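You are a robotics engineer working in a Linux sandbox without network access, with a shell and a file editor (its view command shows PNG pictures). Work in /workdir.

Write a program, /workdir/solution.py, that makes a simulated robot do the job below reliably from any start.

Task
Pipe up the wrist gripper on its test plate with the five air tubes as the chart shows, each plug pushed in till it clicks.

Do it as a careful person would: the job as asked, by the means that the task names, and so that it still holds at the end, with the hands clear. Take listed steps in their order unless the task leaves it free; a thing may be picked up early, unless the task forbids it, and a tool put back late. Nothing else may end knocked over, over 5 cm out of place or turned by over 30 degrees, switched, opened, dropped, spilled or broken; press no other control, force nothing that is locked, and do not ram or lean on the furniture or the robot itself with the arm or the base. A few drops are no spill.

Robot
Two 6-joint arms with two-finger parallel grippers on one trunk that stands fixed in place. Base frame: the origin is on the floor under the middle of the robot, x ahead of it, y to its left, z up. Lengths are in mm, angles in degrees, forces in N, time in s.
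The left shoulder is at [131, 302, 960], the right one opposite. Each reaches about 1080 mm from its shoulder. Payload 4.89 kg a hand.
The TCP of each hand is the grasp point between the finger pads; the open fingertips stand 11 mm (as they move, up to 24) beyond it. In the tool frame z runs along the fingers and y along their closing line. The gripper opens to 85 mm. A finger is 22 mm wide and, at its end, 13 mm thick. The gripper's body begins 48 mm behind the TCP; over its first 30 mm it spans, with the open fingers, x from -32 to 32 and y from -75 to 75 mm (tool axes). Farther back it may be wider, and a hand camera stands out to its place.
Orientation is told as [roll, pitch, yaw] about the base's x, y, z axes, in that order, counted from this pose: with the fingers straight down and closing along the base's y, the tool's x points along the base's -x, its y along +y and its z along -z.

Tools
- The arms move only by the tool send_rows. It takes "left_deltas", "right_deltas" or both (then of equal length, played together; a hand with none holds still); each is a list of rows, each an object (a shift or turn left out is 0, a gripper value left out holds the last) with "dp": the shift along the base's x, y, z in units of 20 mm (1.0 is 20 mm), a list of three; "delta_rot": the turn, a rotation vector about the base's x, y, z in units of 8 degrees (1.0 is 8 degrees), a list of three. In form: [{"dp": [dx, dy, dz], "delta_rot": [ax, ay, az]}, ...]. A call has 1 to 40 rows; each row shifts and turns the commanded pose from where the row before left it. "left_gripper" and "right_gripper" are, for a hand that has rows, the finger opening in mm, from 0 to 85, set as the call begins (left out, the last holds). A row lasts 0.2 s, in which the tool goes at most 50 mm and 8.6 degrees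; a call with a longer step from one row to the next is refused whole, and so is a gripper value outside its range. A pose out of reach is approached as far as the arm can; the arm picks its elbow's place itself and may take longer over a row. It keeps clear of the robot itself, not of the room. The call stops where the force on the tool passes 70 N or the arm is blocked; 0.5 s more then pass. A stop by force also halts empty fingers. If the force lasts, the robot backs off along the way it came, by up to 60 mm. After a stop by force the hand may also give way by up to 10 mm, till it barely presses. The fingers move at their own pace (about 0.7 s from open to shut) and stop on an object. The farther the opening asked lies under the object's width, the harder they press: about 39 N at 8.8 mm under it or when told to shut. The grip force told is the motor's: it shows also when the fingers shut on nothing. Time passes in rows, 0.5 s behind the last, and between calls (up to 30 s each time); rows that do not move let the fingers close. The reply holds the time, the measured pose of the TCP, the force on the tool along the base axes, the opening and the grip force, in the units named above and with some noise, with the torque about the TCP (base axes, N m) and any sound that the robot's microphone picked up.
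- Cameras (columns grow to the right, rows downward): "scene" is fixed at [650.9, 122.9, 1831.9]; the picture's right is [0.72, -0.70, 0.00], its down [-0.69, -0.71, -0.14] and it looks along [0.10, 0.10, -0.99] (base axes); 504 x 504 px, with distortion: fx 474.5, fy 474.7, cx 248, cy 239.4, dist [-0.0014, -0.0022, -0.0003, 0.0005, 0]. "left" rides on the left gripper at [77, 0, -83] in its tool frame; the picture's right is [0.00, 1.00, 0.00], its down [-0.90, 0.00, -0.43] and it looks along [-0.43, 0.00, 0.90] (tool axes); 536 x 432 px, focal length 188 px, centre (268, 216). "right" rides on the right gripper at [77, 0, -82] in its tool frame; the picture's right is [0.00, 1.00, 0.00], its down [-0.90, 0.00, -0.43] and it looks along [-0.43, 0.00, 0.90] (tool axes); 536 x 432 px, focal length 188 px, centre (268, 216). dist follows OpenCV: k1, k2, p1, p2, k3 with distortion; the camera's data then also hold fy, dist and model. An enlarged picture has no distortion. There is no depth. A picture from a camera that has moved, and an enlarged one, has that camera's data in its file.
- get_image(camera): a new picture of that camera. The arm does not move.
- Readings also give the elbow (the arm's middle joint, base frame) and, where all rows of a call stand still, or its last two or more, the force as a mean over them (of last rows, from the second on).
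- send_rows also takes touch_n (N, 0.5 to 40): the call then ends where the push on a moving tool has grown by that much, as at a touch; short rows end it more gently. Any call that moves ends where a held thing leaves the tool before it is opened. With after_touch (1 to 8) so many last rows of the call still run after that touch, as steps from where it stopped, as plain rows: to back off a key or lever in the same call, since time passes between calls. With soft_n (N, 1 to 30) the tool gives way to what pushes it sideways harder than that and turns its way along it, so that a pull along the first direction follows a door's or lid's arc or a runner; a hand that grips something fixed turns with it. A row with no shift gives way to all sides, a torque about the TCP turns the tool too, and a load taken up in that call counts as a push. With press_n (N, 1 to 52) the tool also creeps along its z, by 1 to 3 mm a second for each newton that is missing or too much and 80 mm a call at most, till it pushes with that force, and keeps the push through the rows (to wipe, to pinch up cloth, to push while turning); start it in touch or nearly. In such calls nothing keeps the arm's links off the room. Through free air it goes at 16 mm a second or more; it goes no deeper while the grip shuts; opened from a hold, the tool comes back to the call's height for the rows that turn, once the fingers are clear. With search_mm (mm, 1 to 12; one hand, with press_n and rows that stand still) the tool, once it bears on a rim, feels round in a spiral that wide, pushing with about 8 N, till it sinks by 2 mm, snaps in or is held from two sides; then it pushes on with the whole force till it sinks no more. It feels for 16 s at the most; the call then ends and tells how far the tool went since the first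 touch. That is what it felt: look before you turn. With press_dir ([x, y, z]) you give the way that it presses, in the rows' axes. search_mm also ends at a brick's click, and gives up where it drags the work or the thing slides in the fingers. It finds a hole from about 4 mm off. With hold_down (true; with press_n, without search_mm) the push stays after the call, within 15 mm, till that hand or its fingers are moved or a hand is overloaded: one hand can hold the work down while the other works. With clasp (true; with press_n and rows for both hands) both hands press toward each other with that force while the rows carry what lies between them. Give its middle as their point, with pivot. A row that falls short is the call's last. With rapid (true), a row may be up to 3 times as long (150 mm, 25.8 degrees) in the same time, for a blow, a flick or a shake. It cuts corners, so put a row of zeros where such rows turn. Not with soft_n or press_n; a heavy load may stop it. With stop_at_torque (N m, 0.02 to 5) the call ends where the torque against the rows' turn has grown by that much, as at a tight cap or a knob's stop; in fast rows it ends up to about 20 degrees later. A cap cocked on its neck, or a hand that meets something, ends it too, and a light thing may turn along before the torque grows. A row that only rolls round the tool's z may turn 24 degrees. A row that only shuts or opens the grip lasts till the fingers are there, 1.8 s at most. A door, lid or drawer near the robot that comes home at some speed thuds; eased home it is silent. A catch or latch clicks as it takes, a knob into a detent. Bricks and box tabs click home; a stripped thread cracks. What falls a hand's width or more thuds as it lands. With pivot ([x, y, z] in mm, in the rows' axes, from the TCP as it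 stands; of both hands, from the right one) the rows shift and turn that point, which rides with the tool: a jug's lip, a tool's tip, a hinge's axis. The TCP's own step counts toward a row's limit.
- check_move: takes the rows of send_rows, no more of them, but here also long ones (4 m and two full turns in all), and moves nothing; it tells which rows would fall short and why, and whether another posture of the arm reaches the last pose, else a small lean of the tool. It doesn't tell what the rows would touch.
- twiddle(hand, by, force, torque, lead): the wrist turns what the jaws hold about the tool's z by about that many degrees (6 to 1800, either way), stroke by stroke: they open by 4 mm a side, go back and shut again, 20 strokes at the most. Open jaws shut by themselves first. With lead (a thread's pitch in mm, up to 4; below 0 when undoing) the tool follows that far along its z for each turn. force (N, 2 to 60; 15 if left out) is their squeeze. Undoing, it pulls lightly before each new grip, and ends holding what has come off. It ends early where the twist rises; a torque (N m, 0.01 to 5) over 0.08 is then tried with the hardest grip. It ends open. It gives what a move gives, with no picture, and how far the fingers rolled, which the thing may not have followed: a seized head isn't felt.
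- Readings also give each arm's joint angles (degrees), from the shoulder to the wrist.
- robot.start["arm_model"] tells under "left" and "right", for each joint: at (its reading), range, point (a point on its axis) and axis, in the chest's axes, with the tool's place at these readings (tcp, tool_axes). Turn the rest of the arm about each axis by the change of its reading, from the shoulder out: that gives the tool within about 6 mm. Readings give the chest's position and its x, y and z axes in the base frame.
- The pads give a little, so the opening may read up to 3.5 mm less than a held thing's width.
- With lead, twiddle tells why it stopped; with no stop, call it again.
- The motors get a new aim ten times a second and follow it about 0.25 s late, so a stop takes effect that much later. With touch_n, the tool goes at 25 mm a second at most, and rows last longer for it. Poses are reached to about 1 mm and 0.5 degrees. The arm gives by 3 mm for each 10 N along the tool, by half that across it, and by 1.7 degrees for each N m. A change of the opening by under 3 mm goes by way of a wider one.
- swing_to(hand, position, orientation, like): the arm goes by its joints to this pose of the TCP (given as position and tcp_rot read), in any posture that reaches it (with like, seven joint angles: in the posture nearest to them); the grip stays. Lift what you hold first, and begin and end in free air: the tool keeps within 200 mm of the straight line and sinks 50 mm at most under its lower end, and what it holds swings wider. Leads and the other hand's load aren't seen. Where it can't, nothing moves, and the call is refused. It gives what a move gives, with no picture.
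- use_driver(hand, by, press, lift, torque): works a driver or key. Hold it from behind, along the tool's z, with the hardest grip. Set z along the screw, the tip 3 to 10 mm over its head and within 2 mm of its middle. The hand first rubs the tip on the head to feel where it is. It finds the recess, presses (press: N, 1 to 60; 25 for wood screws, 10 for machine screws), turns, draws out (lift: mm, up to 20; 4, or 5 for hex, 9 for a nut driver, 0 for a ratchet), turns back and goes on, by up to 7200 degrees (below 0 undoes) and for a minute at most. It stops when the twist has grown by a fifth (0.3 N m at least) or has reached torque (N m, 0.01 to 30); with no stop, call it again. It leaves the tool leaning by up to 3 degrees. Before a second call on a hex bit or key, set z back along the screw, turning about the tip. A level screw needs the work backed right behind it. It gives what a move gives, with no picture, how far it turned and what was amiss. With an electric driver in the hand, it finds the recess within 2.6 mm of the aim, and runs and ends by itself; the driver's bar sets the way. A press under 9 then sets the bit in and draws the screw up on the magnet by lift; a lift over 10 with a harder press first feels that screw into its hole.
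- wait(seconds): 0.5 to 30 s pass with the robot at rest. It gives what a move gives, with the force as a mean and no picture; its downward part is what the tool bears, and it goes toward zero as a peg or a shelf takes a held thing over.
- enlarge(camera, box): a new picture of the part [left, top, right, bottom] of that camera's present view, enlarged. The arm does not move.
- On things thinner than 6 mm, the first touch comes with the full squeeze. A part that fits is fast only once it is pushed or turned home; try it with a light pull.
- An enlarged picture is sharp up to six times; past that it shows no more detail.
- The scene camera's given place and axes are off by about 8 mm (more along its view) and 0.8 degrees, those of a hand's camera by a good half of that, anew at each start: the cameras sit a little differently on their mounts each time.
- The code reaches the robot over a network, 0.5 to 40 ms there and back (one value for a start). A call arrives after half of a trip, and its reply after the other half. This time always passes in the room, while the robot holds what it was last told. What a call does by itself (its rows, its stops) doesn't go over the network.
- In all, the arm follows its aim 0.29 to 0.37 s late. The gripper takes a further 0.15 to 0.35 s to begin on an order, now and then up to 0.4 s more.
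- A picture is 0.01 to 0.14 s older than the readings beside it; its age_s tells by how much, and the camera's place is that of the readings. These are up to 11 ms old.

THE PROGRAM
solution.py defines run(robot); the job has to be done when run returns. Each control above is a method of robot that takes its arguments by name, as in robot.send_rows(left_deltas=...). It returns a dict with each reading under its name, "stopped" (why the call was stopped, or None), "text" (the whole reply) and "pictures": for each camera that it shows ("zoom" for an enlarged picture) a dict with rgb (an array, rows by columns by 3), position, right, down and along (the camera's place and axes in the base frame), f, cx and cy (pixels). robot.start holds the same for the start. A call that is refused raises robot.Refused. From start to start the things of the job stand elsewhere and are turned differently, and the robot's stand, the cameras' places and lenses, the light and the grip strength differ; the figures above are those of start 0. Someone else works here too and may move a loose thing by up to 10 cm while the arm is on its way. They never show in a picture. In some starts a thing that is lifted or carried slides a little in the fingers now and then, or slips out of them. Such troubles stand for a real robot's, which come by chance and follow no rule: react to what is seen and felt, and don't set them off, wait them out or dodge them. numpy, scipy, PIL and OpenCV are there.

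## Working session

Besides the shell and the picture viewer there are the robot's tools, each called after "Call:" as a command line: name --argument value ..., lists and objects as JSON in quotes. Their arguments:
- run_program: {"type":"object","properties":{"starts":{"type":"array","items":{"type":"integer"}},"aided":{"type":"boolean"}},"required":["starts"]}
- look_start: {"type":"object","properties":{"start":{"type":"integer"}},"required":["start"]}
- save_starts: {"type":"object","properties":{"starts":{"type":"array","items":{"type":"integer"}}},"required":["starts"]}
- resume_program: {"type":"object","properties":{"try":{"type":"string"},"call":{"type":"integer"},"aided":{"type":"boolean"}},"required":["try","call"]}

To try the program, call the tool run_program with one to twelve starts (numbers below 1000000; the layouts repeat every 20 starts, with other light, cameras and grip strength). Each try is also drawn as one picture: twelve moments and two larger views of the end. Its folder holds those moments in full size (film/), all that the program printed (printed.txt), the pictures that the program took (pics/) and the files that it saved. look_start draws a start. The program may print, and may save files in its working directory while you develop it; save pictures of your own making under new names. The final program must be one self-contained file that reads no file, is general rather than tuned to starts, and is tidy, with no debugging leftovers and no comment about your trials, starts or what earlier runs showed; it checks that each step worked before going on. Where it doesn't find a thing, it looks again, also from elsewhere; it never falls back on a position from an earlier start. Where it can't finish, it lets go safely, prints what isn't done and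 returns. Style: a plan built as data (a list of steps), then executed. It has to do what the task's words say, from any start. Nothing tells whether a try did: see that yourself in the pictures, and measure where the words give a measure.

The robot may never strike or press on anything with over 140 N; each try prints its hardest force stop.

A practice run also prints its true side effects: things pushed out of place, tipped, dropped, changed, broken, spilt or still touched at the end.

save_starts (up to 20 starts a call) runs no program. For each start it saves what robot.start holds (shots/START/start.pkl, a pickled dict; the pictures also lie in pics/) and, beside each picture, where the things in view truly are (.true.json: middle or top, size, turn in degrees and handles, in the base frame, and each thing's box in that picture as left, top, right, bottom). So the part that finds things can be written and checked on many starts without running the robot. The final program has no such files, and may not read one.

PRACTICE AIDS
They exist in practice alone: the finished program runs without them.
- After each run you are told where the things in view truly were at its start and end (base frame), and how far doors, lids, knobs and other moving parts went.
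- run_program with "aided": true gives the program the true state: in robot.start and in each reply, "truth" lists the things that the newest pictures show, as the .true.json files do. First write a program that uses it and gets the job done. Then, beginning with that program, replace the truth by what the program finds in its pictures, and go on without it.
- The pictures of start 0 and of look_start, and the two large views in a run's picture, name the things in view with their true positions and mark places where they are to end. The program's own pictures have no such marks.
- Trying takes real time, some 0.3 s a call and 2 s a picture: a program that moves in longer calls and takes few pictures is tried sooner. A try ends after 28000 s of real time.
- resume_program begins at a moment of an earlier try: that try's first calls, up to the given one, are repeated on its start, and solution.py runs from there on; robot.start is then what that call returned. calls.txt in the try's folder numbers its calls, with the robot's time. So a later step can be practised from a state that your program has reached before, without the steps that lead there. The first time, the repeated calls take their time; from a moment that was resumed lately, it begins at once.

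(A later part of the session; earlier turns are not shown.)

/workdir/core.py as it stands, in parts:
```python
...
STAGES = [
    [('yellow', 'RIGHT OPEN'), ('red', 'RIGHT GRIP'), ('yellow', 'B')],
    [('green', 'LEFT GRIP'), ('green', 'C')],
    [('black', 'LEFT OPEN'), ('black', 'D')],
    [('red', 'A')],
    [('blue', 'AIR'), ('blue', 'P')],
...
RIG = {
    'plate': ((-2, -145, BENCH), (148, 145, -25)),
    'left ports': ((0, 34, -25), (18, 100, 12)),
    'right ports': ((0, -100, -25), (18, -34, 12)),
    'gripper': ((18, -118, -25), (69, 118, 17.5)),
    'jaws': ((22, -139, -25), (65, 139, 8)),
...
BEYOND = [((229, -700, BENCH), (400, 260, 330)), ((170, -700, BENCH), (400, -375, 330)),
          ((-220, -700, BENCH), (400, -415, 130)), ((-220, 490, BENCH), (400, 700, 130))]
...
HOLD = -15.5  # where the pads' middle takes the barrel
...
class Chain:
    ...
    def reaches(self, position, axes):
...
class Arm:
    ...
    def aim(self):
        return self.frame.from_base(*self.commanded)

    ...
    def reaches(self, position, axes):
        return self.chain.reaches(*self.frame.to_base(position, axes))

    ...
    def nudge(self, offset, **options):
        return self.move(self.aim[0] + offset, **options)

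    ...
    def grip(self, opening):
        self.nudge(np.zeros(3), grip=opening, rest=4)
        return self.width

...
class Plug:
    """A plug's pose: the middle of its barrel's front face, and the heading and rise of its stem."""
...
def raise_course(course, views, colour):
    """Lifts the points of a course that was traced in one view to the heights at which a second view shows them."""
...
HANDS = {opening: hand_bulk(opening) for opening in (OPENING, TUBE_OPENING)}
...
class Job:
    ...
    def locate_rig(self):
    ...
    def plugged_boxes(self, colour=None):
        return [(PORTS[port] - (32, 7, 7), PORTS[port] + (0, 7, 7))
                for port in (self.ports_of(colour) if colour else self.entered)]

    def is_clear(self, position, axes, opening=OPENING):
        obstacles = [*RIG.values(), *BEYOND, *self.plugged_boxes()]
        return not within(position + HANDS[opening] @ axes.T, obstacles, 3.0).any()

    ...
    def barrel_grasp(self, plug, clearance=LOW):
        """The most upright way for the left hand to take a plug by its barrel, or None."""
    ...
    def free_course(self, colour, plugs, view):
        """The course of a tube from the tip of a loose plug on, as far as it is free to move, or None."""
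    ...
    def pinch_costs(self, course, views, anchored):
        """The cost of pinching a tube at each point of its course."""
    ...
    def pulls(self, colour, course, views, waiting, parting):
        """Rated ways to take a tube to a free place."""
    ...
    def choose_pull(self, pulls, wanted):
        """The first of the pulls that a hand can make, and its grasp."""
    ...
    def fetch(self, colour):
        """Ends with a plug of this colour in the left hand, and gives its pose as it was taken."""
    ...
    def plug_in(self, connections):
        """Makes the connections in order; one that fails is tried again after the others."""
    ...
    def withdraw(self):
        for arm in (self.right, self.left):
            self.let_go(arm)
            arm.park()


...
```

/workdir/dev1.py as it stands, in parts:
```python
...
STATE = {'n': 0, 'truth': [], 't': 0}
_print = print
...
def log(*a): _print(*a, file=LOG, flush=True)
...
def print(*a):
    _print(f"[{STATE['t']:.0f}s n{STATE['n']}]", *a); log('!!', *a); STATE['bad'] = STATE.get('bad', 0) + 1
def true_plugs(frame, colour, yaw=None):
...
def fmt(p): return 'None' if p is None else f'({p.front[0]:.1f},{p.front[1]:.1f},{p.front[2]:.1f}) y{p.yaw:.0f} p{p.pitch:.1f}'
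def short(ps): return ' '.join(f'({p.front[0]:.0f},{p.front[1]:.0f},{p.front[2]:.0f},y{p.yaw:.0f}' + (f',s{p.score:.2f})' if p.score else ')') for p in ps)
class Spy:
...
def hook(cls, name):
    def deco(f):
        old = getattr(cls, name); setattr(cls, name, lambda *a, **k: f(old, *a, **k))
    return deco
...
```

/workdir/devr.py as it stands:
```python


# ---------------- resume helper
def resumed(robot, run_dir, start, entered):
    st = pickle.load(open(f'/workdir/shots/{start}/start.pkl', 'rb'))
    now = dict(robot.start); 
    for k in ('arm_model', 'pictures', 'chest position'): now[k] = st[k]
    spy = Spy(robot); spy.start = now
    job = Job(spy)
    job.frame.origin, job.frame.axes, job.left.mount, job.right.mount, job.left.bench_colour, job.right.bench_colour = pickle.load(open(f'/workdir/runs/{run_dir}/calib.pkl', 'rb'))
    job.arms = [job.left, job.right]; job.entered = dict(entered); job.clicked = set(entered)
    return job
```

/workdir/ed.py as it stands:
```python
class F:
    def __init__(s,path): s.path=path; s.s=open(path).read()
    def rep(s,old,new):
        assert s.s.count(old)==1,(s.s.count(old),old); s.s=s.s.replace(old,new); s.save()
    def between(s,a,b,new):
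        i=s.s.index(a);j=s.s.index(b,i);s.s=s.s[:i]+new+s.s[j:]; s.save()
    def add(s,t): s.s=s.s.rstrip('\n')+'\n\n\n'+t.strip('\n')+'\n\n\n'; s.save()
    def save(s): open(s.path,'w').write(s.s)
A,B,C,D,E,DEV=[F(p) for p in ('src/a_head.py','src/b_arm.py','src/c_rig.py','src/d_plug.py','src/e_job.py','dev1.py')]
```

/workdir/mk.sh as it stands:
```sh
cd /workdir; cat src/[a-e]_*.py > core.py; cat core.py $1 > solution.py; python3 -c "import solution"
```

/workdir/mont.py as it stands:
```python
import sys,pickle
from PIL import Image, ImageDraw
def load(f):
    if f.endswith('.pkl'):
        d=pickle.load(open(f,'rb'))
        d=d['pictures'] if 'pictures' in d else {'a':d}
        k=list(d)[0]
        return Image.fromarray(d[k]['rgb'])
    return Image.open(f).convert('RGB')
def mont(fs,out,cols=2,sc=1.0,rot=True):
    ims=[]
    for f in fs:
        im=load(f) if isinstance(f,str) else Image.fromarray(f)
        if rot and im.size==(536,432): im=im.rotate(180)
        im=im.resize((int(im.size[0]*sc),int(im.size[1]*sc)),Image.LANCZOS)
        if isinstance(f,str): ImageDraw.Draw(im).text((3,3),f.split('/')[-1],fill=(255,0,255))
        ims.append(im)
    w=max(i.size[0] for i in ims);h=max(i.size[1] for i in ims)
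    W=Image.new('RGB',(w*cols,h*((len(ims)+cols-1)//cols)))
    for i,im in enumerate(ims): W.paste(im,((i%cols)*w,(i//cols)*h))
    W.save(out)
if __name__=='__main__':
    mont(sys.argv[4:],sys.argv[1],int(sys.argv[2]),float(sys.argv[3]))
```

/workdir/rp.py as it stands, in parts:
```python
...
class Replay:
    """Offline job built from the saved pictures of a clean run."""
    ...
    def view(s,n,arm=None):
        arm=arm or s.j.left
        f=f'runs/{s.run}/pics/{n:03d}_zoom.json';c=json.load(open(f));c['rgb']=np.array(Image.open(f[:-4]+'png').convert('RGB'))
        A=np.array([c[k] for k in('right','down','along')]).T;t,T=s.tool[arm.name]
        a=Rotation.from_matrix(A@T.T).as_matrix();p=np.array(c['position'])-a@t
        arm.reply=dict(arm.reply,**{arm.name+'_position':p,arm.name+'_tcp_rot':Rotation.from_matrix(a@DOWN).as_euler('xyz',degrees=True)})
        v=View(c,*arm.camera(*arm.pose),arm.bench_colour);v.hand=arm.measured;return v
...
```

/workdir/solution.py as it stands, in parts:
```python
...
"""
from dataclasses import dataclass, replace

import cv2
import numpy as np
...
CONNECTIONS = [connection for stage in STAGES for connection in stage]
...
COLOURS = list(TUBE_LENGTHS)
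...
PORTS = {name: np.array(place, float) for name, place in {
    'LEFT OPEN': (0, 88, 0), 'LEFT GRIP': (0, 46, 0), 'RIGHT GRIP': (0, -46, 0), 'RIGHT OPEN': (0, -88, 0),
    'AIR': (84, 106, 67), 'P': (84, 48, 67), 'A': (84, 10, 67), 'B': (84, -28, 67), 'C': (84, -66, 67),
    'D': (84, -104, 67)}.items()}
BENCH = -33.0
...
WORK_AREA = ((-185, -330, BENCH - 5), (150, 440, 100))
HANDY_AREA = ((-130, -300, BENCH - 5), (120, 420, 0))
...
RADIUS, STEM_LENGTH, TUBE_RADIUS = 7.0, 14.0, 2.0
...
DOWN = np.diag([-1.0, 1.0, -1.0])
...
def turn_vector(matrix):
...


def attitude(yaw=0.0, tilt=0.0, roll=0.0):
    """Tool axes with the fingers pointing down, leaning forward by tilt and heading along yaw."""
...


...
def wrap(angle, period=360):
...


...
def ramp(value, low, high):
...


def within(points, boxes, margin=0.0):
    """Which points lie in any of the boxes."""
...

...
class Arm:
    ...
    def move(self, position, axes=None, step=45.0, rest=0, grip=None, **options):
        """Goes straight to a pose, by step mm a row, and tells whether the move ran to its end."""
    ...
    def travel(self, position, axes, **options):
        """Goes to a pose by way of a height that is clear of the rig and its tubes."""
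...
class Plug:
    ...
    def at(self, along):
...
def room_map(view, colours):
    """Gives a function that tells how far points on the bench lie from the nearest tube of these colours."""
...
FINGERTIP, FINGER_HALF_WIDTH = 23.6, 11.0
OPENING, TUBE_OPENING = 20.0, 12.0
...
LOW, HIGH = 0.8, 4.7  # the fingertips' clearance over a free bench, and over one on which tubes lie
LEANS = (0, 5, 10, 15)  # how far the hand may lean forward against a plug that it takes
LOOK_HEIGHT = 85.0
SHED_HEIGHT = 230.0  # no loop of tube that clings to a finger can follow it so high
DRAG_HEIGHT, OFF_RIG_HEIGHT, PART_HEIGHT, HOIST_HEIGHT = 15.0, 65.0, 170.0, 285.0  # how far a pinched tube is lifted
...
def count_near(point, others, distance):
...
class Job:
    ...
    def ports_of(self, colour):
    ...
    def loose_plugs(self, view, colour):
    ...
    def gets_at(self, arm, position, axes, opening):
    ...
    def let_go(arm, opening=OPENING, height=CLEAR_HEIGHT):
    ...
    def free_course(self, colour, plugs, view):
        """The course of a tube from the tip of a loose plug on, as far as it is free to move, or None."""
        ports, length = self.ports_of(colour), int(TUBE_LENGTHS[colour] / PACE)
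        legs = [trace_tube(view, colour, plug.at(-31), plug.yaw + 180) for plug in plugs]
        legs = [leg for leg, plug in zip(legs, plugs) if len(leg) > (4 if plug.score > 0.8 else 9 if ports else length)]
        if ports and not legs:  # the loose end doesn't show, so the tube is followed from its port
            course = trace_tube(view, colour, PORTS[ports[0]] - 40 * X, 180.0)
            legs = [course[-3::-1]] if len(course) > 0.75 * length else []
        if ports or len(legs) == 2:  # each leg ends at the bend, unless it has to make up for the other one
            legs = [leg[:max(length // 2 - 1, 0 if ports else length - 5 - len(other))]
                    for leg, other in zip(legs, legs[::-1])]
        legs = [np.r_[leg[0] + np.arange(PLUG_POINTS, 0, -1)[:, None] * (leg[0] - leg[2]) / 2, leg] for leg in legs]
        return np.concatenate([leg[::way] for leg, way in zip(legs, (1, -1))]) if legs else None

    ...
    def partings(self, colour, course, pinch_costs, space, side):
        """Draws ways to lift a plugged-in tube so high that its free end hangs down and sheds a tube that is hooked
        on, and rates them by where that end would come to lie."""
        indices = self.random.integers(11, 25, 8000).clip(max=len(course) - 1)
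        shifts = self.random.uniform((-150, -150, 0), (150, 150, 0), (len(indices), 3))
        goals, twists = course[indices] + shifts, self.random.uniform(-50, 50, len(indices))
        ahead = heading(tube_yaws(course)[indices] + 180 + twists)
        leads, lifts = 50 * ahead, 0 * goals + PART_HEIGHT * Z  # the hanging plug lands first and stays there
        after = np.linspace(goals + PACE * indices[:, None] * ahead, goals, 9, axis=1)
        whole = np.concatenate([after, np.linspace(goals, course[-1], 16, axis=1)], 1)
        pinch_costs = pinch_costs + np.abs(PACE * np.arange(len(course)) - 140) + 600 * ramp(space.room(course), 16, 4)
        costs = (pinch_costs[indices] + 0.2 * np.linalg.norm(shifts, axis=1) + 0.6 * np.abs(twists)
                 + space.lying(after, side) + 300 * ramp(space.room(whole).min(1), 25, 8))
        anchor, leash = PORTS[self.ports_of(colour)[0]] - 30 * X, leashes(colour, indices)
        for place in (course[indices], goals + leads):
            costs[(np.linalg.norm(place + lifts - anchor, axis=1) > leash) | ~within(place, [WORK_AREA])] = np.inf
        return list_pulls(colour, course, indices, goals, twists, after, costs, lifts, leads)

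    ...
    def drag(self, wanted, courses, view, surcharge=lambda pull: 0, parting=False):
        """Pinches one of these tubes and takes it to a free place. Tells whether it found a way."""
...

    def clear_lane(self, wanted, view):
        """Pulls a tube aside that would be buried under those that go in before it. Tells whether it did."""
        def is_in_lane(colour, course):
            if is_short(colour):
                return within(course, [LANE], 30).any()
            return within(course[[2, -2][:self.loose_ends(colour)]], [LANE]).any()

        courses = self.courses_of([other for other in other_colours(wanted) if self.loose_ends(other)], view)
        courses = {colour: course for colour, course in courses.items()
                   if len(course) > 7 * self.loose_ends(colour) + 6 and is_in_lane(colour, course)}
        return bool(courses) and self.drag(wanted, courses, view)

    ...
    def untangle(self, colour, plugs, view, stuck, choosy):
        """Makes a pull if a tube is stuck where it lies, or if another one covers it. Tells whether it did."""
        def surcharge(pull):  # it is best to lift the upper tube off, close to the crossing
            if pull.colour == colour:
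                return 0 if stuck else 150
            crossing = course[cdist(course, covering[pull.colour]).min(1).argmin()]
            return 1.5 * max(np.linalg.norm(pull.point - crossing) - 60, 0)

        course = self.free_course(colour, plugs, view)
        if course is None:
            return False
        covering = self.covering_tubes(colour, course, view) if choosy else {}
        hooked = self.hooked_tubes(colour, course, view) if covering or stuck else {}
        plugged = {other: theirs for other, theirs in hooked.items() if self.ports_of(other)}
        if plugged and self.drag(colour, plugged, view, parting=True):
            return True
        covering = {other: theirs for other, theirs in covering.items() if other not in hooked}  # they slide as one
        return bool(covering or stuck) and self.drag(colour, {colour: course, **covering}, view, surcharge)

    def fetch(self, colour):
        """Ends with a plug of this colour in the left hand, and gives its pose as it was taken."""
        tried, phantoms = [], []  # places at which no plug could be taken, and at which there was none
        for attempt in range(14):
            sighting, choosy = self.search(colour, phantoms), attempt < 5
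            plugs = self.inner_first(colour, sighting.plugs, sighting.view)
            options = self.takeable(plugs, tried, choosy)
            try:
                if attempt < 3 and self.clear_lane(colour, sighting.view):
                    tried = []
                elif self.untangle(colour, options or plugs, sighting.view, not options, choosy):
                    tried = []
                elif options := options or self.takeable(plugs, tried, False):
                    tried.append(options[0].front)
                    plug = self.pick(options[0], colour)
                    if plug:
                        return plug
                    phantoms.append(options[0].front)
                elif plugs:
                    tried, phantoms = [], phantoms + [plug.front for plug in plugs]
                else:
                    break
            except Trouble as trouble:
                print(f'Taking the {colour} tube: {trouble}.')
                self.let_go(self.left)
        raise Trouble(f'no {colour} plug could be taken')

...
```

View /workdir/v/a.png

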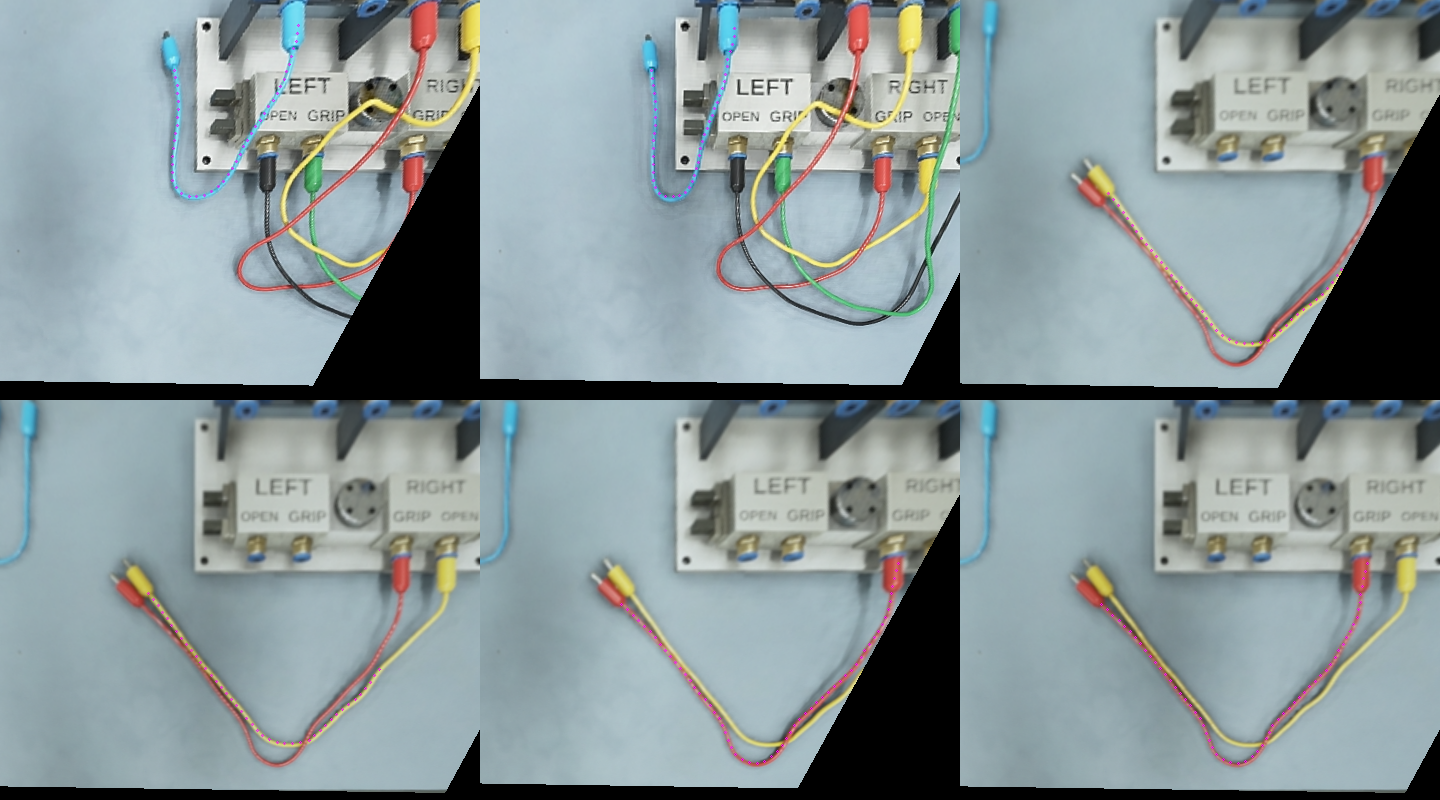

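```bash
cd /workdir && cp -r src src_v11 && python3 - <<'EOF'
from ed import *
E.rep('''    def clear_lane(self, wanted, view):''','''    def shove(self, plugs, view):
        """Pushes a plug that is hemmed in back along its tube with the shut fingers. Tells whether it found a way."""
        arm, room, ways = self.left, room_map(view, COLOURS), []
        plugs = [plug for plug in plugs if plug.score > 0.8 and plug.front[2] < BENCH + 2 * RADIUS]
        for plug, side, (twist, tilt) in product(plugs, (1, -1), SHOVE_ATTITUDES):
            tips = plug.at(np.linspace(STEM_LENGTH + 22, -35, 8)[:, None]) + 12.5 * side * plug.axes[:, 1]
            tips[:, 2] = BENCH + HIGH + 1
            axes = attitude(wrap(plug.yaw, 180) + twist, tilt)
            start, end = tips[[0, -1]] - FINGERTIP * axes[:, 2]
            if within(tips[-1], [HANDY_AREA]) and all(self.gets_at(arm, at, axes, TUBE_OPENING) for at in (start, end)):
                ways.append((ramp(room(tips), 16, 0).mean(), start, end, axes))
        if not ways:
            return False
        _, start, end, axes = min(ways, key=lambda way: way[0])
        arm.travel(start + 25 * Z, axes, rest=2, grip=0)
        if arm.move(start, step=5, rest=1, touch_n=5):
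            arm.move(end, step=5, touch_n=8)
        self.let_go(arm, 0, SHED_HEIGHT)
        return True

    def clear_lane(self, wanted, view):''')
E.rep('''                elif self.untangle(colour, options or plugs''','''                elif not choosy and not options and attempt % 3 == 0 and self.shove(plugs, sighting.view):
                    tried = []
                elif self.untangle(colour, options or plugs''')
E.rep('''                elif plugs:
''','''                elif plugs:
                    self.shove([plug for plug in plugs if not count_near(plug.front, phantoms, 15)], sighting.view)
''')
E.rep('''LOOK_HEIGHT = 85.0
''','''SHOVE_ATTITUDES = ((0, 0), (90, 0), (-90, 0), (90, -12), (-90, -12))  # the hand's turn against the plug, and its lean
LOOK_HEIGHT = 85.0
''')
A.rep('''from dataclasses import dataclass, replace
''','''from dataclasses import dataclass, replace
from itertools import product
''')
EOF
sh mk.sh; awk 'length>120' solution.py; cat > bl4.py <<'EOF'
from rp import *
def show(r,n,colour,ent,port):
    j=r.j;j.entered=ent;j.mouth=PORTS[port]
    v=r.view(n);pl=j.loose_plugs(v,colour)[:1];print(n,colour,fmt(pl[0]),pl[0].score)
    j.left.travel=lambda p,a,**k:print(' travel',p,turn_vector(a@DOWN))
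    j.left.move=lambda p,*a,**k:print(' move',np.array(p)) or True
    print(j.shove(pl,v))
r=Replay('051_start411')
for n in (555,559,563,573):show(r,n,'blue',{p:c for c,p in CONNECTIONS[:-1]},'P')
r=Replay('051_start406')
for n in (220,237):
    for c in ('yellow','red'):show(r,n,c,{p:c for c,p in CONNECTIONS[:2]},'B')
EOF
python3 bl4.py; sed -n 548,556p runs/051_start411/calls.txt; sed -n 214,221p runs/051_start406/calls.txt
```

```text
555 blue (128.5,174.3,-26.0) y15 p0.0 1.1640358
False
559 blue (126.0,169.3,-26.0) y0 p0.0 1.0841751
False
563 blue (127.5,170.0,-26.0) y0 p0.0 1.049881
False
573 blue (126.0,169.9,-26.0) y0 p0.0 1.0831683
False
220 yellow (2.7,207.5,-26.0) y30 p0.0 1.0211958
 travel [ 40.1 214.6  21.3] [ 0.  0. 30.]
 move [ 40.1 214.6  -3.7]
 move [-21.4 179.1  -3.7]
True
220 red (-13.0,220.8,-26.0) y45 p0.0 1.017386
 travel [  3.7 255.1  21.3] [ 0.  0. 45.]
 move [  3.7 255.1  -3.7]
 move [-46.5 204.9  -3.7]
True
237 yellow (-2.5,212.2,-26.0) y45 p0.0 1.0209336
 travel [ 31.8 228.8  21.3] [ 0.  0. 45.]
 move [ 31.8 228.8  -3.7]
 move [-18.4 178.6  -3.7]
True
237 red (-16.0,221.2,-26.0) y45 p0.0 1.0139898
 travel [  0.7 255.5  21.3] [ 0.  0. 45.]
 move [  0.7 255.5  -3.7]
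 move [-49.5 205.2  -3.7]
True
548 901.9 s send_rows
549 902.0 s enlarge
550 905.0 s send_rows
551 905.0 s enlarge
552 906.9 s send_rows
553 907.0 s enlarge
554 908.8 s send_rows
555 908.8 s enlarge
556 910.6 s send_rows
214 344.9 s send_rows
215 346.7 s send_rows
216 348.5 s send_rows
217 348.6 s enlarge
218 351.3 s send_rows
219 351.3 s enlarge
220 354.1 s send_rows
221 356.0 s send_rows
```

```bash
cd /workdir && cat > bl5.py <<'EOF'
from rp import *
for run,n in (('051_start411',555),('051_start406',220)):
    r=Replay(run);en=[l.split() for l in open(f'runs/{run}/calls.txt') if 'enlarge' in l];print(len(en),len(r.ns),en[r.ns.index(n)])
r=Replay('051_start411');j=r.j;j.entered={p:c for c,p in CONNECTIONS[:-1]}
for plug in (Plug(np.array([128.5,174.3,-26]),15.),Plug(np.array([126,169.3,-26]),0.)):
  for twist,tilt in SHOVE_ATTITUDES+((90,-20),(90,-25),(-90,25)):
    tips = plug.at(np.linspace(STEM_LENGTH + 22, -35, 8)[:, None]) + 12.5 * plug.axes[:, 1]
    tips[:, 2] = BENCH + HIGH + 1
    ax = attitude(wrap(plug.yaw, 180) + twist, tilt)
    for pos in tips[[0, -1]] - FINGERTIP * ax[:, 2]:
        pts=pos+HANDS[TUBE_OPENING]@ax.T
        print(twist,tilt,pos,[(k,int(within(pts,[b],3).sum())) for k,b in list(RIG.items())+list(enumerate(BEYOND))+list(enumerate(j.plugged_boxes())) if within(pts,[b],3).any()],j.left.reaches(pos+85*Z,ax),j.left.reaches(pos+25*Z,ax))
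EOF
python3 bl5.py
```

```text
290 290 ['503', '845.5', 's', 'enlarge']
297 297 ['187', '304.6', 's', 'enlarge']
0 0 [160.  195.7  -3.7] [] False False
0 0 [ 91.5 177.3  -3.7] [('manifold ports', 24), ('manifold', 70)] True True
90 0 [160.  195.7  -3.7] [(0, 24)] False True
90 0 [ 91.5 177.3  -3.7] [('manifold ports', 11), ('manifold', 23)] True True
-90 0 [160.  195.7  -3.7] [(0, 24)] False False
-90 0 [ 91.5 177.3  -3.7] [('manifold ports', 3), ('manifold', 5)] True True
90 -12 [158.8 200.4  -4.2] [(0, 3)] True True
90 -12 [ 90.2 182.1  -4.2] [] True True
-90 -12 [161.3 191.   -4.2] [('manifold', 4), (0, 48)] False False
-90 -12 [ 92.7 172.6  -4.2] [('manifold ports', 38), ('manifold', 79), (8, 9)] True True
90 -20 [157.9 203.5  -5.1] [] True True
90 -20 [ 89.4 185.1  -5.1] [] True True
90 -25 [157.5 205.3  -5.9] [] True True
90 -25 [ 88.9 186.9  -5.9] [] True True
-90 25 [157.5 205.3  -5.9] [] True True
-90 25 [ 88.9 186.9  -5.9] [] True True
0 0 [162.  181.8  -3.7] [] False False
0 0 [ 91.  181.8  -3.7] [('manifold ports', 18), ('manifold', 14), (8, 6)] True True
90 0 [162.  181.8  -3.7] [('manifold', 5), (0, 40)] False False
90 0 [ 91.  181.8  -3.7] [('manifold ports', 15), ('manifold', 10)] True True
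-90 0 [162.  181.8  -3.7] [('manifold', 2), (0, 40)] False False
-90 0 [ 91.  181.8  -3.7] [('manifold', 3)] True True
90 -12 [162.  186.7  -4.2] [(0, 40)] False False
90 -12 [ 91.  186.7  -4.2] [] True True
-90 -12 [162.  176.9  -4.2] [('manifold', 41), (0, 40)] False False
-90 -12 [ 91.  176.9  -4.2] [('manifold ports', 21), ('manifold', 58), (8, 9)] True True
90 -20 [162.  189.9  -5.1] [(0, 40)] False False
90 -20 [ 91.  189.9  -5.1] [] True True
90 -25 [162.  191.8  -5.9] [(0, 40)] False False
90 -25 [ 91.  191.8  -5.9] [] True True
-90 25 [162.  191.8  -5.9] [(0, 40)] False False
-90 25 [ 91.  191.8  -5.9] [] True True
```

```bash
cd /workdir && cat > bl6.py <<'EOF'
from rp import *
import core
r=Replay('051_start411');j=r.j;j.entered={p:c for c,p in CONNECTIONS[:-1]};j.mouth=PORTS['P']
for n in (555,559,573,581,586,596):
    v=r.view(n);v2=r.view(r.ns[r.ns.index(n)+1])
    pl=j.loose_plugs(v,'blue');c=j.free_course('blue',pl[:1],v)
    c=raise_course(c,[v,v2],'blue');print(n,fmt(pl[0]),v.position.round(),v2.position.round(),c[-6:].round().tolist())
    print(j.pinch_costs(c,[v,v2],True)[-8:])
    P=sorted(j.pulls('blue',c,[v,v2],False,False),key=lambda p:p.cost);print(len(P),sum(bool(j.barrel_grasp(p.plug)) for p in P))
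    p,g=j.choose_pull(P,'blue');print(p)
    p,g=j.choose_pull(P,'');print(p)
    if n==555:
        for p in P[:10]: print(p.goal,round(p.twist),fmt(p.plug),round(p.cost))
EOF
python3 bl6.py 2>&1 | cut -c1-260
```

```text
555 (128.5,174.3,-26.0) y15 p0.0 [-130.  267.  327.] [-127.  145.  335.] [[21.0, 167.0, -27.0], [14.0, 167.0, -29.0], [7.0, 167.0, -31.0], [-1.0, 167.0, -31.0], [-9.0, 166.0, -31.0], [-17.0, 163.0, -29.0]]
[inf inf inf inf inf inf 4.5 inf]
71 0
None
Pull(cost=np.float64(54.212206682797515), colour='blue', point=array([ -9.4, 166.3, -31. ]), goal=array([-43.4, 140.1, -31. ]), yaw=np.float64(12.442970179288295), twist=np.float64(39.9618503599349), plug=Plug(front=array([106.1, 200.2, -26. ]), yaw=np.float64
[-43.4 140.1 -31. ] 40 (106.1,200.2,-26.0) y22 p0.0 54
[-36.1 127.7 -31. ] 48 (103.5,197.3,-26.0) y22 p0.0 56
[-40.  167.4 -31. ] 6 (116.7,179.8,-26.0) y11 p0.0 166
[-53.  142.1 -31. ] 4 (115.1,171.7,-26.0) y8 p0.0 166
[-27.8 122.4 -31. ] 1 (119.2,159.0,-26.0) y8 p0.0 167
[-47.  140.8 -31. ] 4 (117.6,170.9,-26.0) y9 p0.0 167
[-46.6 140.9 -31. ] 7 (117.2,173.1,-26.0) y10 p0.0 167
[-52.8 132.5 -31. ] 9 (114.0,171.8,-26.0) y9 p0.0 168
[-47.7 123.4 -31. ] 13 (112.9,169.4,-26.0) y9 p0.0 169
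[-42.  135.1 -31. ] 17 (115.1,176.5,-26.0) y12 p0.0 170
559 (126.0,169.3,-26.0) y0 p0.0 [-130.  268.  328.] [-136. -181.  324.] [[18.0, 163.0, -31.0], [10.0, 163.0, -31.0], [2.0, 163.0, -31.0], [-6.0, 162.0, -31.0], [-13.0, 161.0, -31.0], [-21.0, 158.0, -31.0]]
[inf inf inf inf inf inf inf inf]
0 0
None
None
573 (126.0,169.9,-26.0) y0 p0.0 [-129.  269.  331.] [-135. -184.  333.] [[19.0, 163.0, -31.0], [11.0, 163.0, -31.0], [3.0, 163.0, -31.0], [-5.0, 162.0, -31.0], [-13.0, 161.0, -31.0], [-21.0, 158.0, -31.0]]
[inf inf inf inf inf inf inf inf]
0 0
None
None
581 (127.5,169.8,-26.0) y0 p0.0 [-133.  179.  331.] [-107.  268.  378.] [[20.0, 163.0, -31.0], [12.0, 163.0, -31.0], [4.0, 163.0, -31.0], [-4.0, 162.0, -31.0], [-12.0, 161.0, -31.0], [-19.0, 159.0, -31.0]]
[inf inf inf inf inf inf inf inf]
0 0
None
None
586 (127.5,170.4,-26.0) y0 p0.0 [-133.  271.  330.] [-136. -180.  333.] [[20.0, 163.0, -31.0], [12.0, 163.0, -31.0], [4.0, 163.0, -31.0], [-4.0, 163.0, -31.0], [-12.0, 161.0, -31.0], [-19.0, 159.0, -31.0]]
[inf inf inf inf inf inf inf inf]
0 0
None
None
596 (126.0,169.4,-26.0) y0 p0.0 [-133.  153.  341.] [-133.  269.  328.] [[19.0, 163.0, -31.0], [11.0, 163.0, -31.0], [3.0, 163.0, -31.0], [-5.0, 162.0, -31.0], [-13.0, 161.0, -31.0], [-21.0, 158.0, -31.0]]
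[inf inf inf inf inf inf inf inf]
0 0
None
None
```

```bash
cd /workdir && python3 - <<'EOF'
from ed import *
E.rep('''            legs = [leg[:max(length // 2 - 1, 0 if ports else length - 5 - len(other))]
''','''            legs = [leg[:length // 2 + 3 if ports else max(length // 2 - 1, length - 5 - len(other))]
''')
E.rep('''        for place in (course[indices], goals + leads):
            costs[(np.linalg.norm(place + lifts - anchor, axis=1) > leash) | ~within(place, [WORK_AREA])] = np.inf
''','''        for place, lift in ((course[indices], lifts), (goals + leads, lifts), (goals, 0)):
            costs[(np.linalg.norm(place + lift - anchor, axis=1) > leash) | ~within(place, [WORK_AREA])] = np.inf
''')
E.rep('''        return bool(covering or stuck) and self.drag(colour, {colour: course, **covering}, view, surcharge)
''','''        if (covering or stuck) and self.drag(colour, {colour: course, **covering}, view, surcharge):
            return True
        return bool(stuck and self.ports_of(colour)) and self.drag(colour, {colour: course}, view, parting=True)
''')
E.rep('''so high that its free end hangs down and sheds a tube that is hooked
        on, and rates them by where that end would come to lie."""''','''so high that its free end hangs clear of the rig and sheds any tube
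        that is hooked on, and rates them by where that end would come to lie."""''')
EOF
sh mk.sh; awk 'length>120' solution.py; cat > bl6.py <<'EOF'
from rp import *
r=Replay('051_start411');j=r.j;j.entered={p:c for c,p in CONNECTIONS[:-1]};j.mouth=PORTS['P']
def sh(p): return p and f'{p.cost:.0f} {p.point} -> {p.goal} tw {p.twist:.0f} lead {p.lead} {fmt(p.plug)}'
for n in (555,559,573,581,586,596):
    v=r.view(n);v2=r.view(557)
    pl=j.loose_plugs(v,'blue');c=j.free_course('blue',pl[:1],v)
    c=raise_course(c,[v,v2],'blue');print(n,fmt(pl[0]),c[-7:].round().tolist())
    print(j.pinch_costs(c,[v,v2],True)[-8:])
    for part in (False,True):
        P=sorted(j.pulls('blue',c,[v,v2],False,part),key=lambda p:p.cost)
        p,g=j.choose_pull(P,'blue');print('  ',part,len(P),sh(p))
EOF
python3 bl6.py 2>&1 | cut -c1-260
```

```text
555 (128.5,174.3,-26.0) y15 p0.0 [[-1.0, 167.0, -31.0], [-10.0, 167.0, -29.0], [-18.0, 164.0, -27.0], [-24.0, 159.0, -25.0], [-27.0, 152.0, -25.0], [-27.0, 144.0, -25.0], [-26.0, 136.0, -25.0]]
[  inf   inf  13.2   inf 124.    inf  84.9   inf]
   False 74 61 [-10.1 166.8 -29. ] -> [-42.9 158.6 -29. ] tw 49 lead [-0.  0. -0.] (91.5,224.5,-26.0) y31 p0.0
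   True 168 73 [-10.1 166.8 -29. ] -> [-32.1 150.4 -29. ] tw 17 lead [44.3 23.1  0. ] (102.7,220.6,-29.0) y28 p0.0
559 (126.0,169.3,-26.0) y0 p0.0 [[-10.0, 166.0, -19.0], [-17.0, 164.0, -19.0], [-25.0, 162.0, -17.0], [-31.0, 158.0, -15.0], [-34.0, 151.0, -13.0], [-34.0, 144.0, -11.0], [-33.0, 138.0, -9.0]]
[  inf   inf  94.4   inf 301.3   inf 203.1   inf]
   False 86 142 [-17.3 164.5 -19. ] -> [-51.4 154.7 -19. ] tw 40 lead [-0.  0. -0.] (101.1,209.1,-26.0) y22 p0.0
   True 121 144 [-17.3 164.5 -19. ] -> [-46.5 169.7 -19. ] tw 2 lead [48.3 12.8  0. ] (100.5,208.5,-19.0) y15 p0.0
573 (126.0,169.9,-26.0) y0 p0.0 [[-10.0, 166.0, -19.0], [-17.0, 164.0, -19.0], [-25.0, 162.0, -17.0], [-31.0, 158.0, -15.0], [-34.0, 151.0, -13.0], [-34.0, 144.0, -11.0], [-33.0, 138.0, -9.0]]
[  inf   inf  90.4   inf 300.    inf 197.1   inf]
   False 107 None
   True 121 146 [-17.2 164.4 -19. ] -> [-53.  146.6 -19. ] tw 21 lead [41.7 27.5  0. ] (73.8,230.3,-19.0) y33 p0.0
581 (127.5,169.8,-26.0) y0 p0.0 [[-17.0, 164.0, 7.0], [-24.0, 163.0, 7.0], [-31.0, 161.0, 7.0], [-37.0, 157.0, 7.0], [-40.0, 150.0, 7.0], [-39.0, 143.0, 7.0], [-35.0, 137.0, 7.0]]
[  0.1   inf  51.8   inf 320.2   inf 306.    inf]
   False 318 29 [ 24.1 163.9  -5. ] -> [-79.  227.4  -5. ] tw 39 lead [-0.  0. -0.] (3.9,314.0,-26.0) y61 p0.0
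   True 188 66 [ 24.1 163.9  -5. ] -> [-93.5 194.9  -5. ] tw 1 lead [50.   0.1  0. ] (10.5,195.1,-5.0) y0 p0.0
586 (127.5,170.4,-26.0) y0 p0.0 [[-7.0, 166.0, -21.0], [-16.0, 165.0, -19.0], [-24.0, 164.0, -17.0], [-30.0, 159.0, -15.0], [-34.0, 153.0, -13.0], [-34.0, 146.0, -11.0], [-33.0, 139.0, -9.0]]
[  inf   inf   inf   inf 303.2   inf 190.5   inf]
   False 16 None
   True 56 362 [-30.3 159.3 -15. ] -> [-26.1 139.6 -15. ] tw 18 lead [20.1 45.8  0. ] (41.3,293.4,-15.0) y66 p0.0
596 (126.0,169.4,-26.0) y0 p0.0 [[-5.0, 162.0, -31.0], [-13.0, 161.0, -31.0], [-21.0, 158.0, -31.0], [-26.0, 152.0, -31.0], [-28.0, 144.0, -31.0], [-27.0, 137.0, -31.0], [-21.0, 131.0, -31.0]]
[  inf   inf   inf   inf 290.6   inf 255.4   inf]
   False 3 None
   True 140 341 [-26.4 152.2 -31. ] -> [-21.4 158.  -31. ] tw 7 lead [19.7 46.   0. ] (44.9,312.4,-31.0) y67 p0.0
```

```bash
cd /workdir && sed -i "s/^STOP_AT = .*/STOP_AT = None/; s/^MAXT, MAXBAD, GIVEUP = .*/MAXT, MAXBAD, GIVEUP = 2500, 16, True/" dev1.py && cat dev1.py devr.py > devres.py && cat >> devres.py <<'EOF'


def run(robot):
    if robot.start['t'] > 700:
        job = resumed(robot, '051_start411', 411, {p: c for c, p in CONNECTIONS[:-1]})
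        job.plug_in(STAGES[-1])
    else:
        job = resumed(robot, '051_start406', 406, {p: c for c, p in CONNECTIONS[:2]})
        job.plug_in(STAGES[0])
    job.withdraw()
EOF
sh mk.sh devres.py; rm -f log.txt; sed -n 500,504p runs/051_start411/calls.txt; sed -n 184,188p runs/051_start406/calls.txt
```

```text
500 842.1 s send_rows
501 843.4 s send_rows
502 845.5 s send_rows
503 845.5 s enlarge
504 848.1 s send_rows
184 301.3 s send_rows
185 302.2 s send_rows
186 304.6 s send_rows
187 304.6 s enlarge
188 307.5 s send_rows
```

Call:
resume_program --try "051_start411" --call 502 --aided true

```text
start 411: the program ran to its end; ended at 901 s after 35 calls; force stops 0; side effects: none; picture: runs/053_start411/film.png
truly, at the start (base frame, mm): blue air tube middle [882.0, 504.0, 743.0]; blue tube plug middle [965.0, 532.0, 747.0], turned -76.0 degrees; blue tube plug middle [974.0, 495.0, 747.0], turned -76.0 degrees; red air tube middle [776.0, 456.0, 743.0]; red tube plug middle [901.0, 478.0, 747.0], turned -89.0 degrees; red tube plug middle [900.0, 440.0, 747.0], turned -92.0 degrees; yellow air tube middle [832.0, 428.0, 744.0]; yellow tube plug middle [954.0, 401.0, 747.0], turned -111.0 degrees; yellow tube plug middle [939.0, 361.0, 747.0], turned -116.0 degrees; green air tube middle [668.0, -58.0, 743.0]; green tube plug middle [774.0, 18.0, 747.0], turned -63.0 degrees; green tube plug middle [791.0, -16.0, 747.0], turned -63.0 degrees; black air tube middle [796.0, -44.0, 743.0]; black tube plug middle [928.0, -23.0, 747.0], turned -88.0 degrees; black tube plug middle [929.0, -61.0, 747.0], turned -88.0 degrees; white element middle [725.0, -265.0, 776.0], turned -90.0 degrees
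truly, at the end (base frame, mm): blue air tube middle [806.0, 298.0, 786.0]; blue tube plug middle [821.0, 428.0, 749.0], turned 5.0 degrees; blue tube plug middle [892.0, 228.0, 840.0], turned -90.0 degrees; red air tube middle [783.0, 415.0, 743.0]; red tube plug middle [910.0, 436.0, 747.0], turned -77.0 degrees; red tube plug middle [903.0, 394.0, 747.0], turned -90.0 degrees; yellow air tube middle [716.0, 236.0, 755.0]; yellow tube plug middle [795.0, 257.0, 747.0], turned -141.0 degrees; yellow tube plug middle [807.0, 92.0, 773.0], turned -91.0 degrees; green air tube middle [666.0, -59.0, 743.0]; green tube plug middle [771.0, 17.0, 747.0], turned -63.0 degrees; green tube plug middle [792.0, -18.0, 747.0], turned -65.0 degrees; black air tube middle [796.0, -44.0, 743.0]; black tube plug middle [928.0, -23.0, 747.0], turned -87.0 degrees; black tube plug middle [929.0, -61.0, 747.0], turned -88.0 degrees; star knob middle [745.0, -380.0, 887.0], turned -90.0 degrees
```

Call:
resume_program --try "051_start406" --call 186 --aided true

```text
start 406: the program ran to its end; ended at 464 s after 99 calls; force stops 0; side effects: none; picture: runs/054_start406/film.png
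truly, at the start (base frame, mm): blue air tube middle [885.0, 565.0, 743.0]; blue tube plug middle [975.0, 577.0, 747.0], turned -95.0 degrees; blue tube plug middle [972.0, 539.0, 747.0], turned -95.0 degrees; red air tube middle [855.0, 511.0, 743.0]; red tube plug middle [977.0, 478.0, 747.0], turned -114.0 degrees; red tube plug middle [961.0, 443.0, 747.0], turned -114.0 degrees; yellow air tube middle [718.0, 415.0, 743.0]; yellow tube plug middle [841.0, 442.0, 747.0], turned -86.0 degrees; yellow tube plug middle [843.0, 404.0, 747.0], turned -86.0 degrees; green air tube middle [635.0, 178.0, 742.0]; green tube plug middle [762.0, 148.0, 747.0], turned -112.0 degrees; green tube plug middle [748.0, 112.0, 747.0], turned -112.0 degrees; black air tube middle [895.0, -92.0, 743.0]; black tube plug middle [1015.0, -29.0, 747.0], turned -70.0 degrees; black tube plug middle [1028.0, -64.0, 747.0], turned -70.0 degrees; star knob middle [745.0, -330.0, 887.0], turned -90.0 degrees
truly, at the end (base frame, mm): blue air tube middle [885.0, 565.0, 743.0]; blue tube plug middle [975.0, 577.0, 747.0], turned -95.0 degrees; blue tube plug middle [972.0, 539.0, 747.0], turned -95.0 degrees; red air tube middle [679.0, 333.0, 749.0]; red tube plug middle [712.0, 510.0, 747.0], turned -66.0 degrees; red tube plug middle [808.0, 184.0, 773.0], turned -90.0 degrees; yellow air tube middle [766.0, 235.0, 777.0]; yellow tube plug middle [892.0, 202.0, 840.0], turned -90.0 degrees; yellow tube plug middle [808.0, 142.0, 773.0], turned -91.0 degrees; green air tube middle [693.0, -82.0, 743.0]; green tube plug middle [736.0, 50.0, 747.0], turned -23.0 degrees; green tube plug middle [823.0, -34.0, 747.0], turned -60.0 degrees; black air tube middle [895.0, -92.0, 743.0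]; black tube plug middle [1015.0, -29.0, 747.0], turned -70.0 degrees; black tube plug middle [1028.0, -64.0, 747.0], turned -70.0 degrees; star knob middle [745.0, -330.0, 887.0], turned -90.0 degrees
```

```bash
cd /workdir; cut -c1-170 runs/054_start406/log.txt; GAP=1 YMIN=100 python3 ov.py 054/406:0-900
```

```text
yellow B t 0 call 0
   1 over (-74,158,-26,y60,s1.04) | true (-72,161,-25,y58)
   2 over (-71,163,-26,y60,s1.12) | true (-72,161,-25,y58)
      covering ['red']
   3 course yellow 36 -29
   4 course red 36 -27
      pull 1665 red left cost 181 [-40.1 193.9 -27. ] -> [-142.2  303.4] twist -42 lift [ 0.  0. 15.] plug (-73,337,-26,y33)
   5 tube [-40.1 193.9 -27. ] 39 (array([-40.4, 194.3, -27. ]), np.float64(39.35469304777362))
      take left lean 0 at [-40.4 194.3  -8.9] err [0.5 0.5 0.7] w 3.3 slack 5.5
   6 over (-73,156,-26,y60,s0.99) | true (-70,158,-25,y56)
   7 over (-70,161,-26,y60,s1.09) | true (-70,158,-25,y56)
      covering ['red']
   8 course yellow 36 -29
   9 course red 36 -29
      pull 1735 yellow left cost 55 [-94.  121.7 -29. ] -> [ 41.1 242.9] twist 28 lift [ 0.  0. 15.] plug (54,265,-26,y57)
   10 tube [-94.  121.7 -29. ] 55 (array([-94.8, 122.3, -29. ]), np.float64(55.13882901665767))
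      take left lean 0 at [-94.8 122.3  -8.9] err [-0.3 -0.7  0.9] w 2.7 slack 3.5
       heard: thud
   11 over (117,186,-26,y15,s1.10) | true (114,187,-25,y19)
   12 course yellow 36 -29
      pull 476 yellow left cost 35 [-30.6 133.9 -31. ] -> [-77.4 185.1] twist -1 lift [ 0.  0. 15.] plug (89,194,-26,y2)
   13 tube [-30.6 133.9 -31. ] 23 (array([-30.6, 133.9, -31. ]), np.float64(22.50000000000003))
      take left lean 0 at [-30.6 133.9  -8.9] err [-0.2  0.   1. ] w 3.6 slack 1.5
   14 over (38,235,-26,y45,s1.02) | true (36,233,-25,y40)
   15 close (37.2,233.7,-26.0) y41 p0.0 | true (36.5,233.0,-25.3) y40 p0.0 crowd 0.001
      take left lean 0 at [ 25.4 223.5  -8.5] err [-0.1  0.1  0.4] w 14.1 slack 4.8
   16 held (15.6,-0.0,-17.9) y0 p-0.0 | est (15.1,0.3,-17.0) y-0 p-0.7 0.93 | true (14.6,0.4,-17.3) y0 p0.0 w 14.1
      push by 9.1 to [ 59.8 -28.7  84.8] F [-4.6  0.9 -0.8] clicks 0
      push by 10.6 to [ 70.4 -28.7  84.8] F [-24.1   3.6   0.8] clicks 1
9
```

View /workdir/v/a.png

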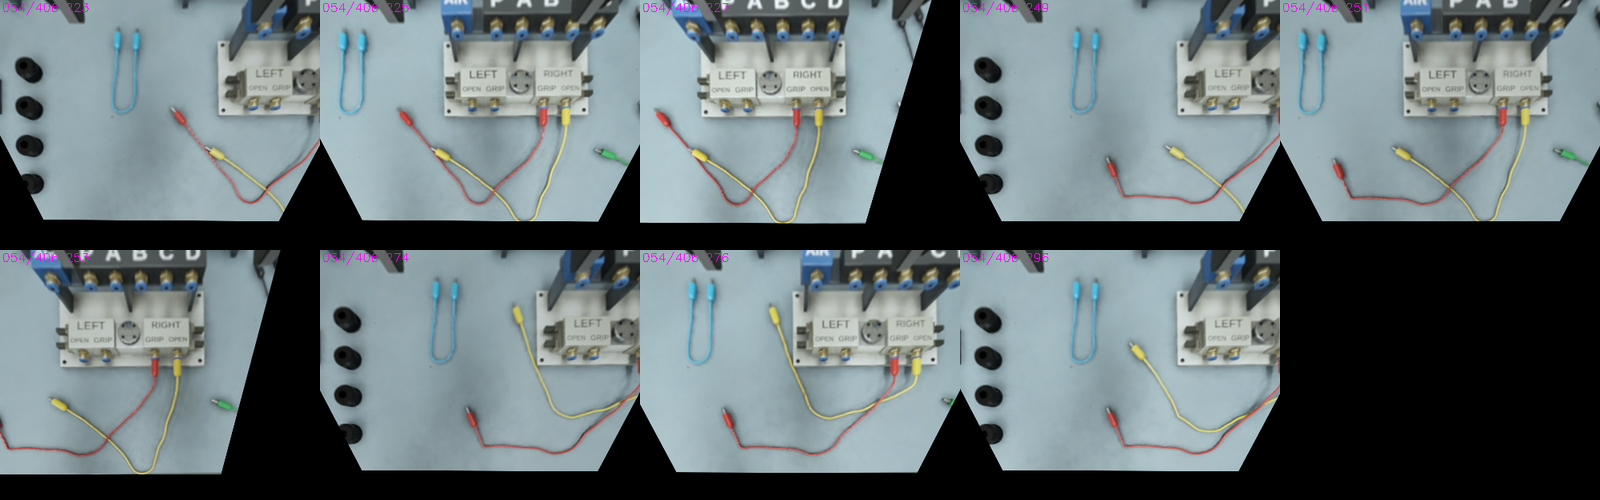

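```bash
cd /workdir && cat dev1.py > devsc.py && cat >> devsc.py <<'EOF'


@hook(Job, 'shove')
def _(old, s, plugs, view):
    r = old(s, plugs, view); log('      SHOVE', short(plugs), r); return r
def run(robot):
    job = Job(Spy(robot)); arm = job.left
    try:
        job.locate_rig()
        pickle.dump((job.frame.origin, job.frame.axes, arm.mount, job.right.mount, arm.bench_colour, None), open('calib.pkl', 'wb'))
        if int(robot.start['left_position'][0]) % 2:
            _print('A'); job.stretch = lambda: None
            globals()['MAXT'] = 420
            job.plug_in(STAGES[-1])
        else:
            _print('B'); globals()['MAXT'] = 750
            job.plug_in(STAGES[0][:2]); job.mouth = PORTS['B']
            job.fetch('yellow'); job.overlook; z = arm.aim[0][2]
            red = max(true_plugs(job.frame, 'red'), key=lambda p: p.front[1])
            if abs(wrap(red.yaw - 45)) > 90: red = Plug(red.at(-16), wrap(red.yaw + 180))
            axes = attitude(red.yaw); left = red.axes[:, 1]
            side = -1 if job.is_clear(np.r_[(red.at(HOLD) - 45 * left)[:2], z], axes) else 1
            goal = np.r_[(red.at(HOLD) + 34 * side * left)[:2], z]
            arm.nudge(40 * Z, step=15); arm.move(goal + 40 * Z, axes, step=20); arm.move(goal + Z, step=8, touch_n=8)
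            arm.grip(19); arm.nudge(40 * Z)
            mid = goal - 17 * side * left
            arm.move(mid + 40 * Z, grip=60, rest=3); arm.move(mid + 4.5 * Z, step=8, touch_n=8)
            arm.grip(26); arm.grip(34); arm.nudge(120 * Z)
            log('SET UP', STATE['t'])
            job.plug_in(STAGES[0])
    except Abort: _print('ABORT')
    _print('clicked', sorted(job.clicked), STATE['t'])
EOF
sh mk.sh devsc.py; rm -f log.txt; python3 - <<'EOF'
import pickle
for s in range(20):
    print(s,'BA'[int(pickle.load(open(f'/workdir/shots/{s}/start.pkl','rb'))['left_position'][0])%2],end='; ')
EOF
```

```text
0 B; 1 B; 2 B; 3 A; 4 B; 5 B; 6 A; 7 A; 8 A; 9 B; 10 B; 11 A; 12 B; 13 A; 14 B; 15 A; 16 B; 17 A; 18 B; 19 B; 
```

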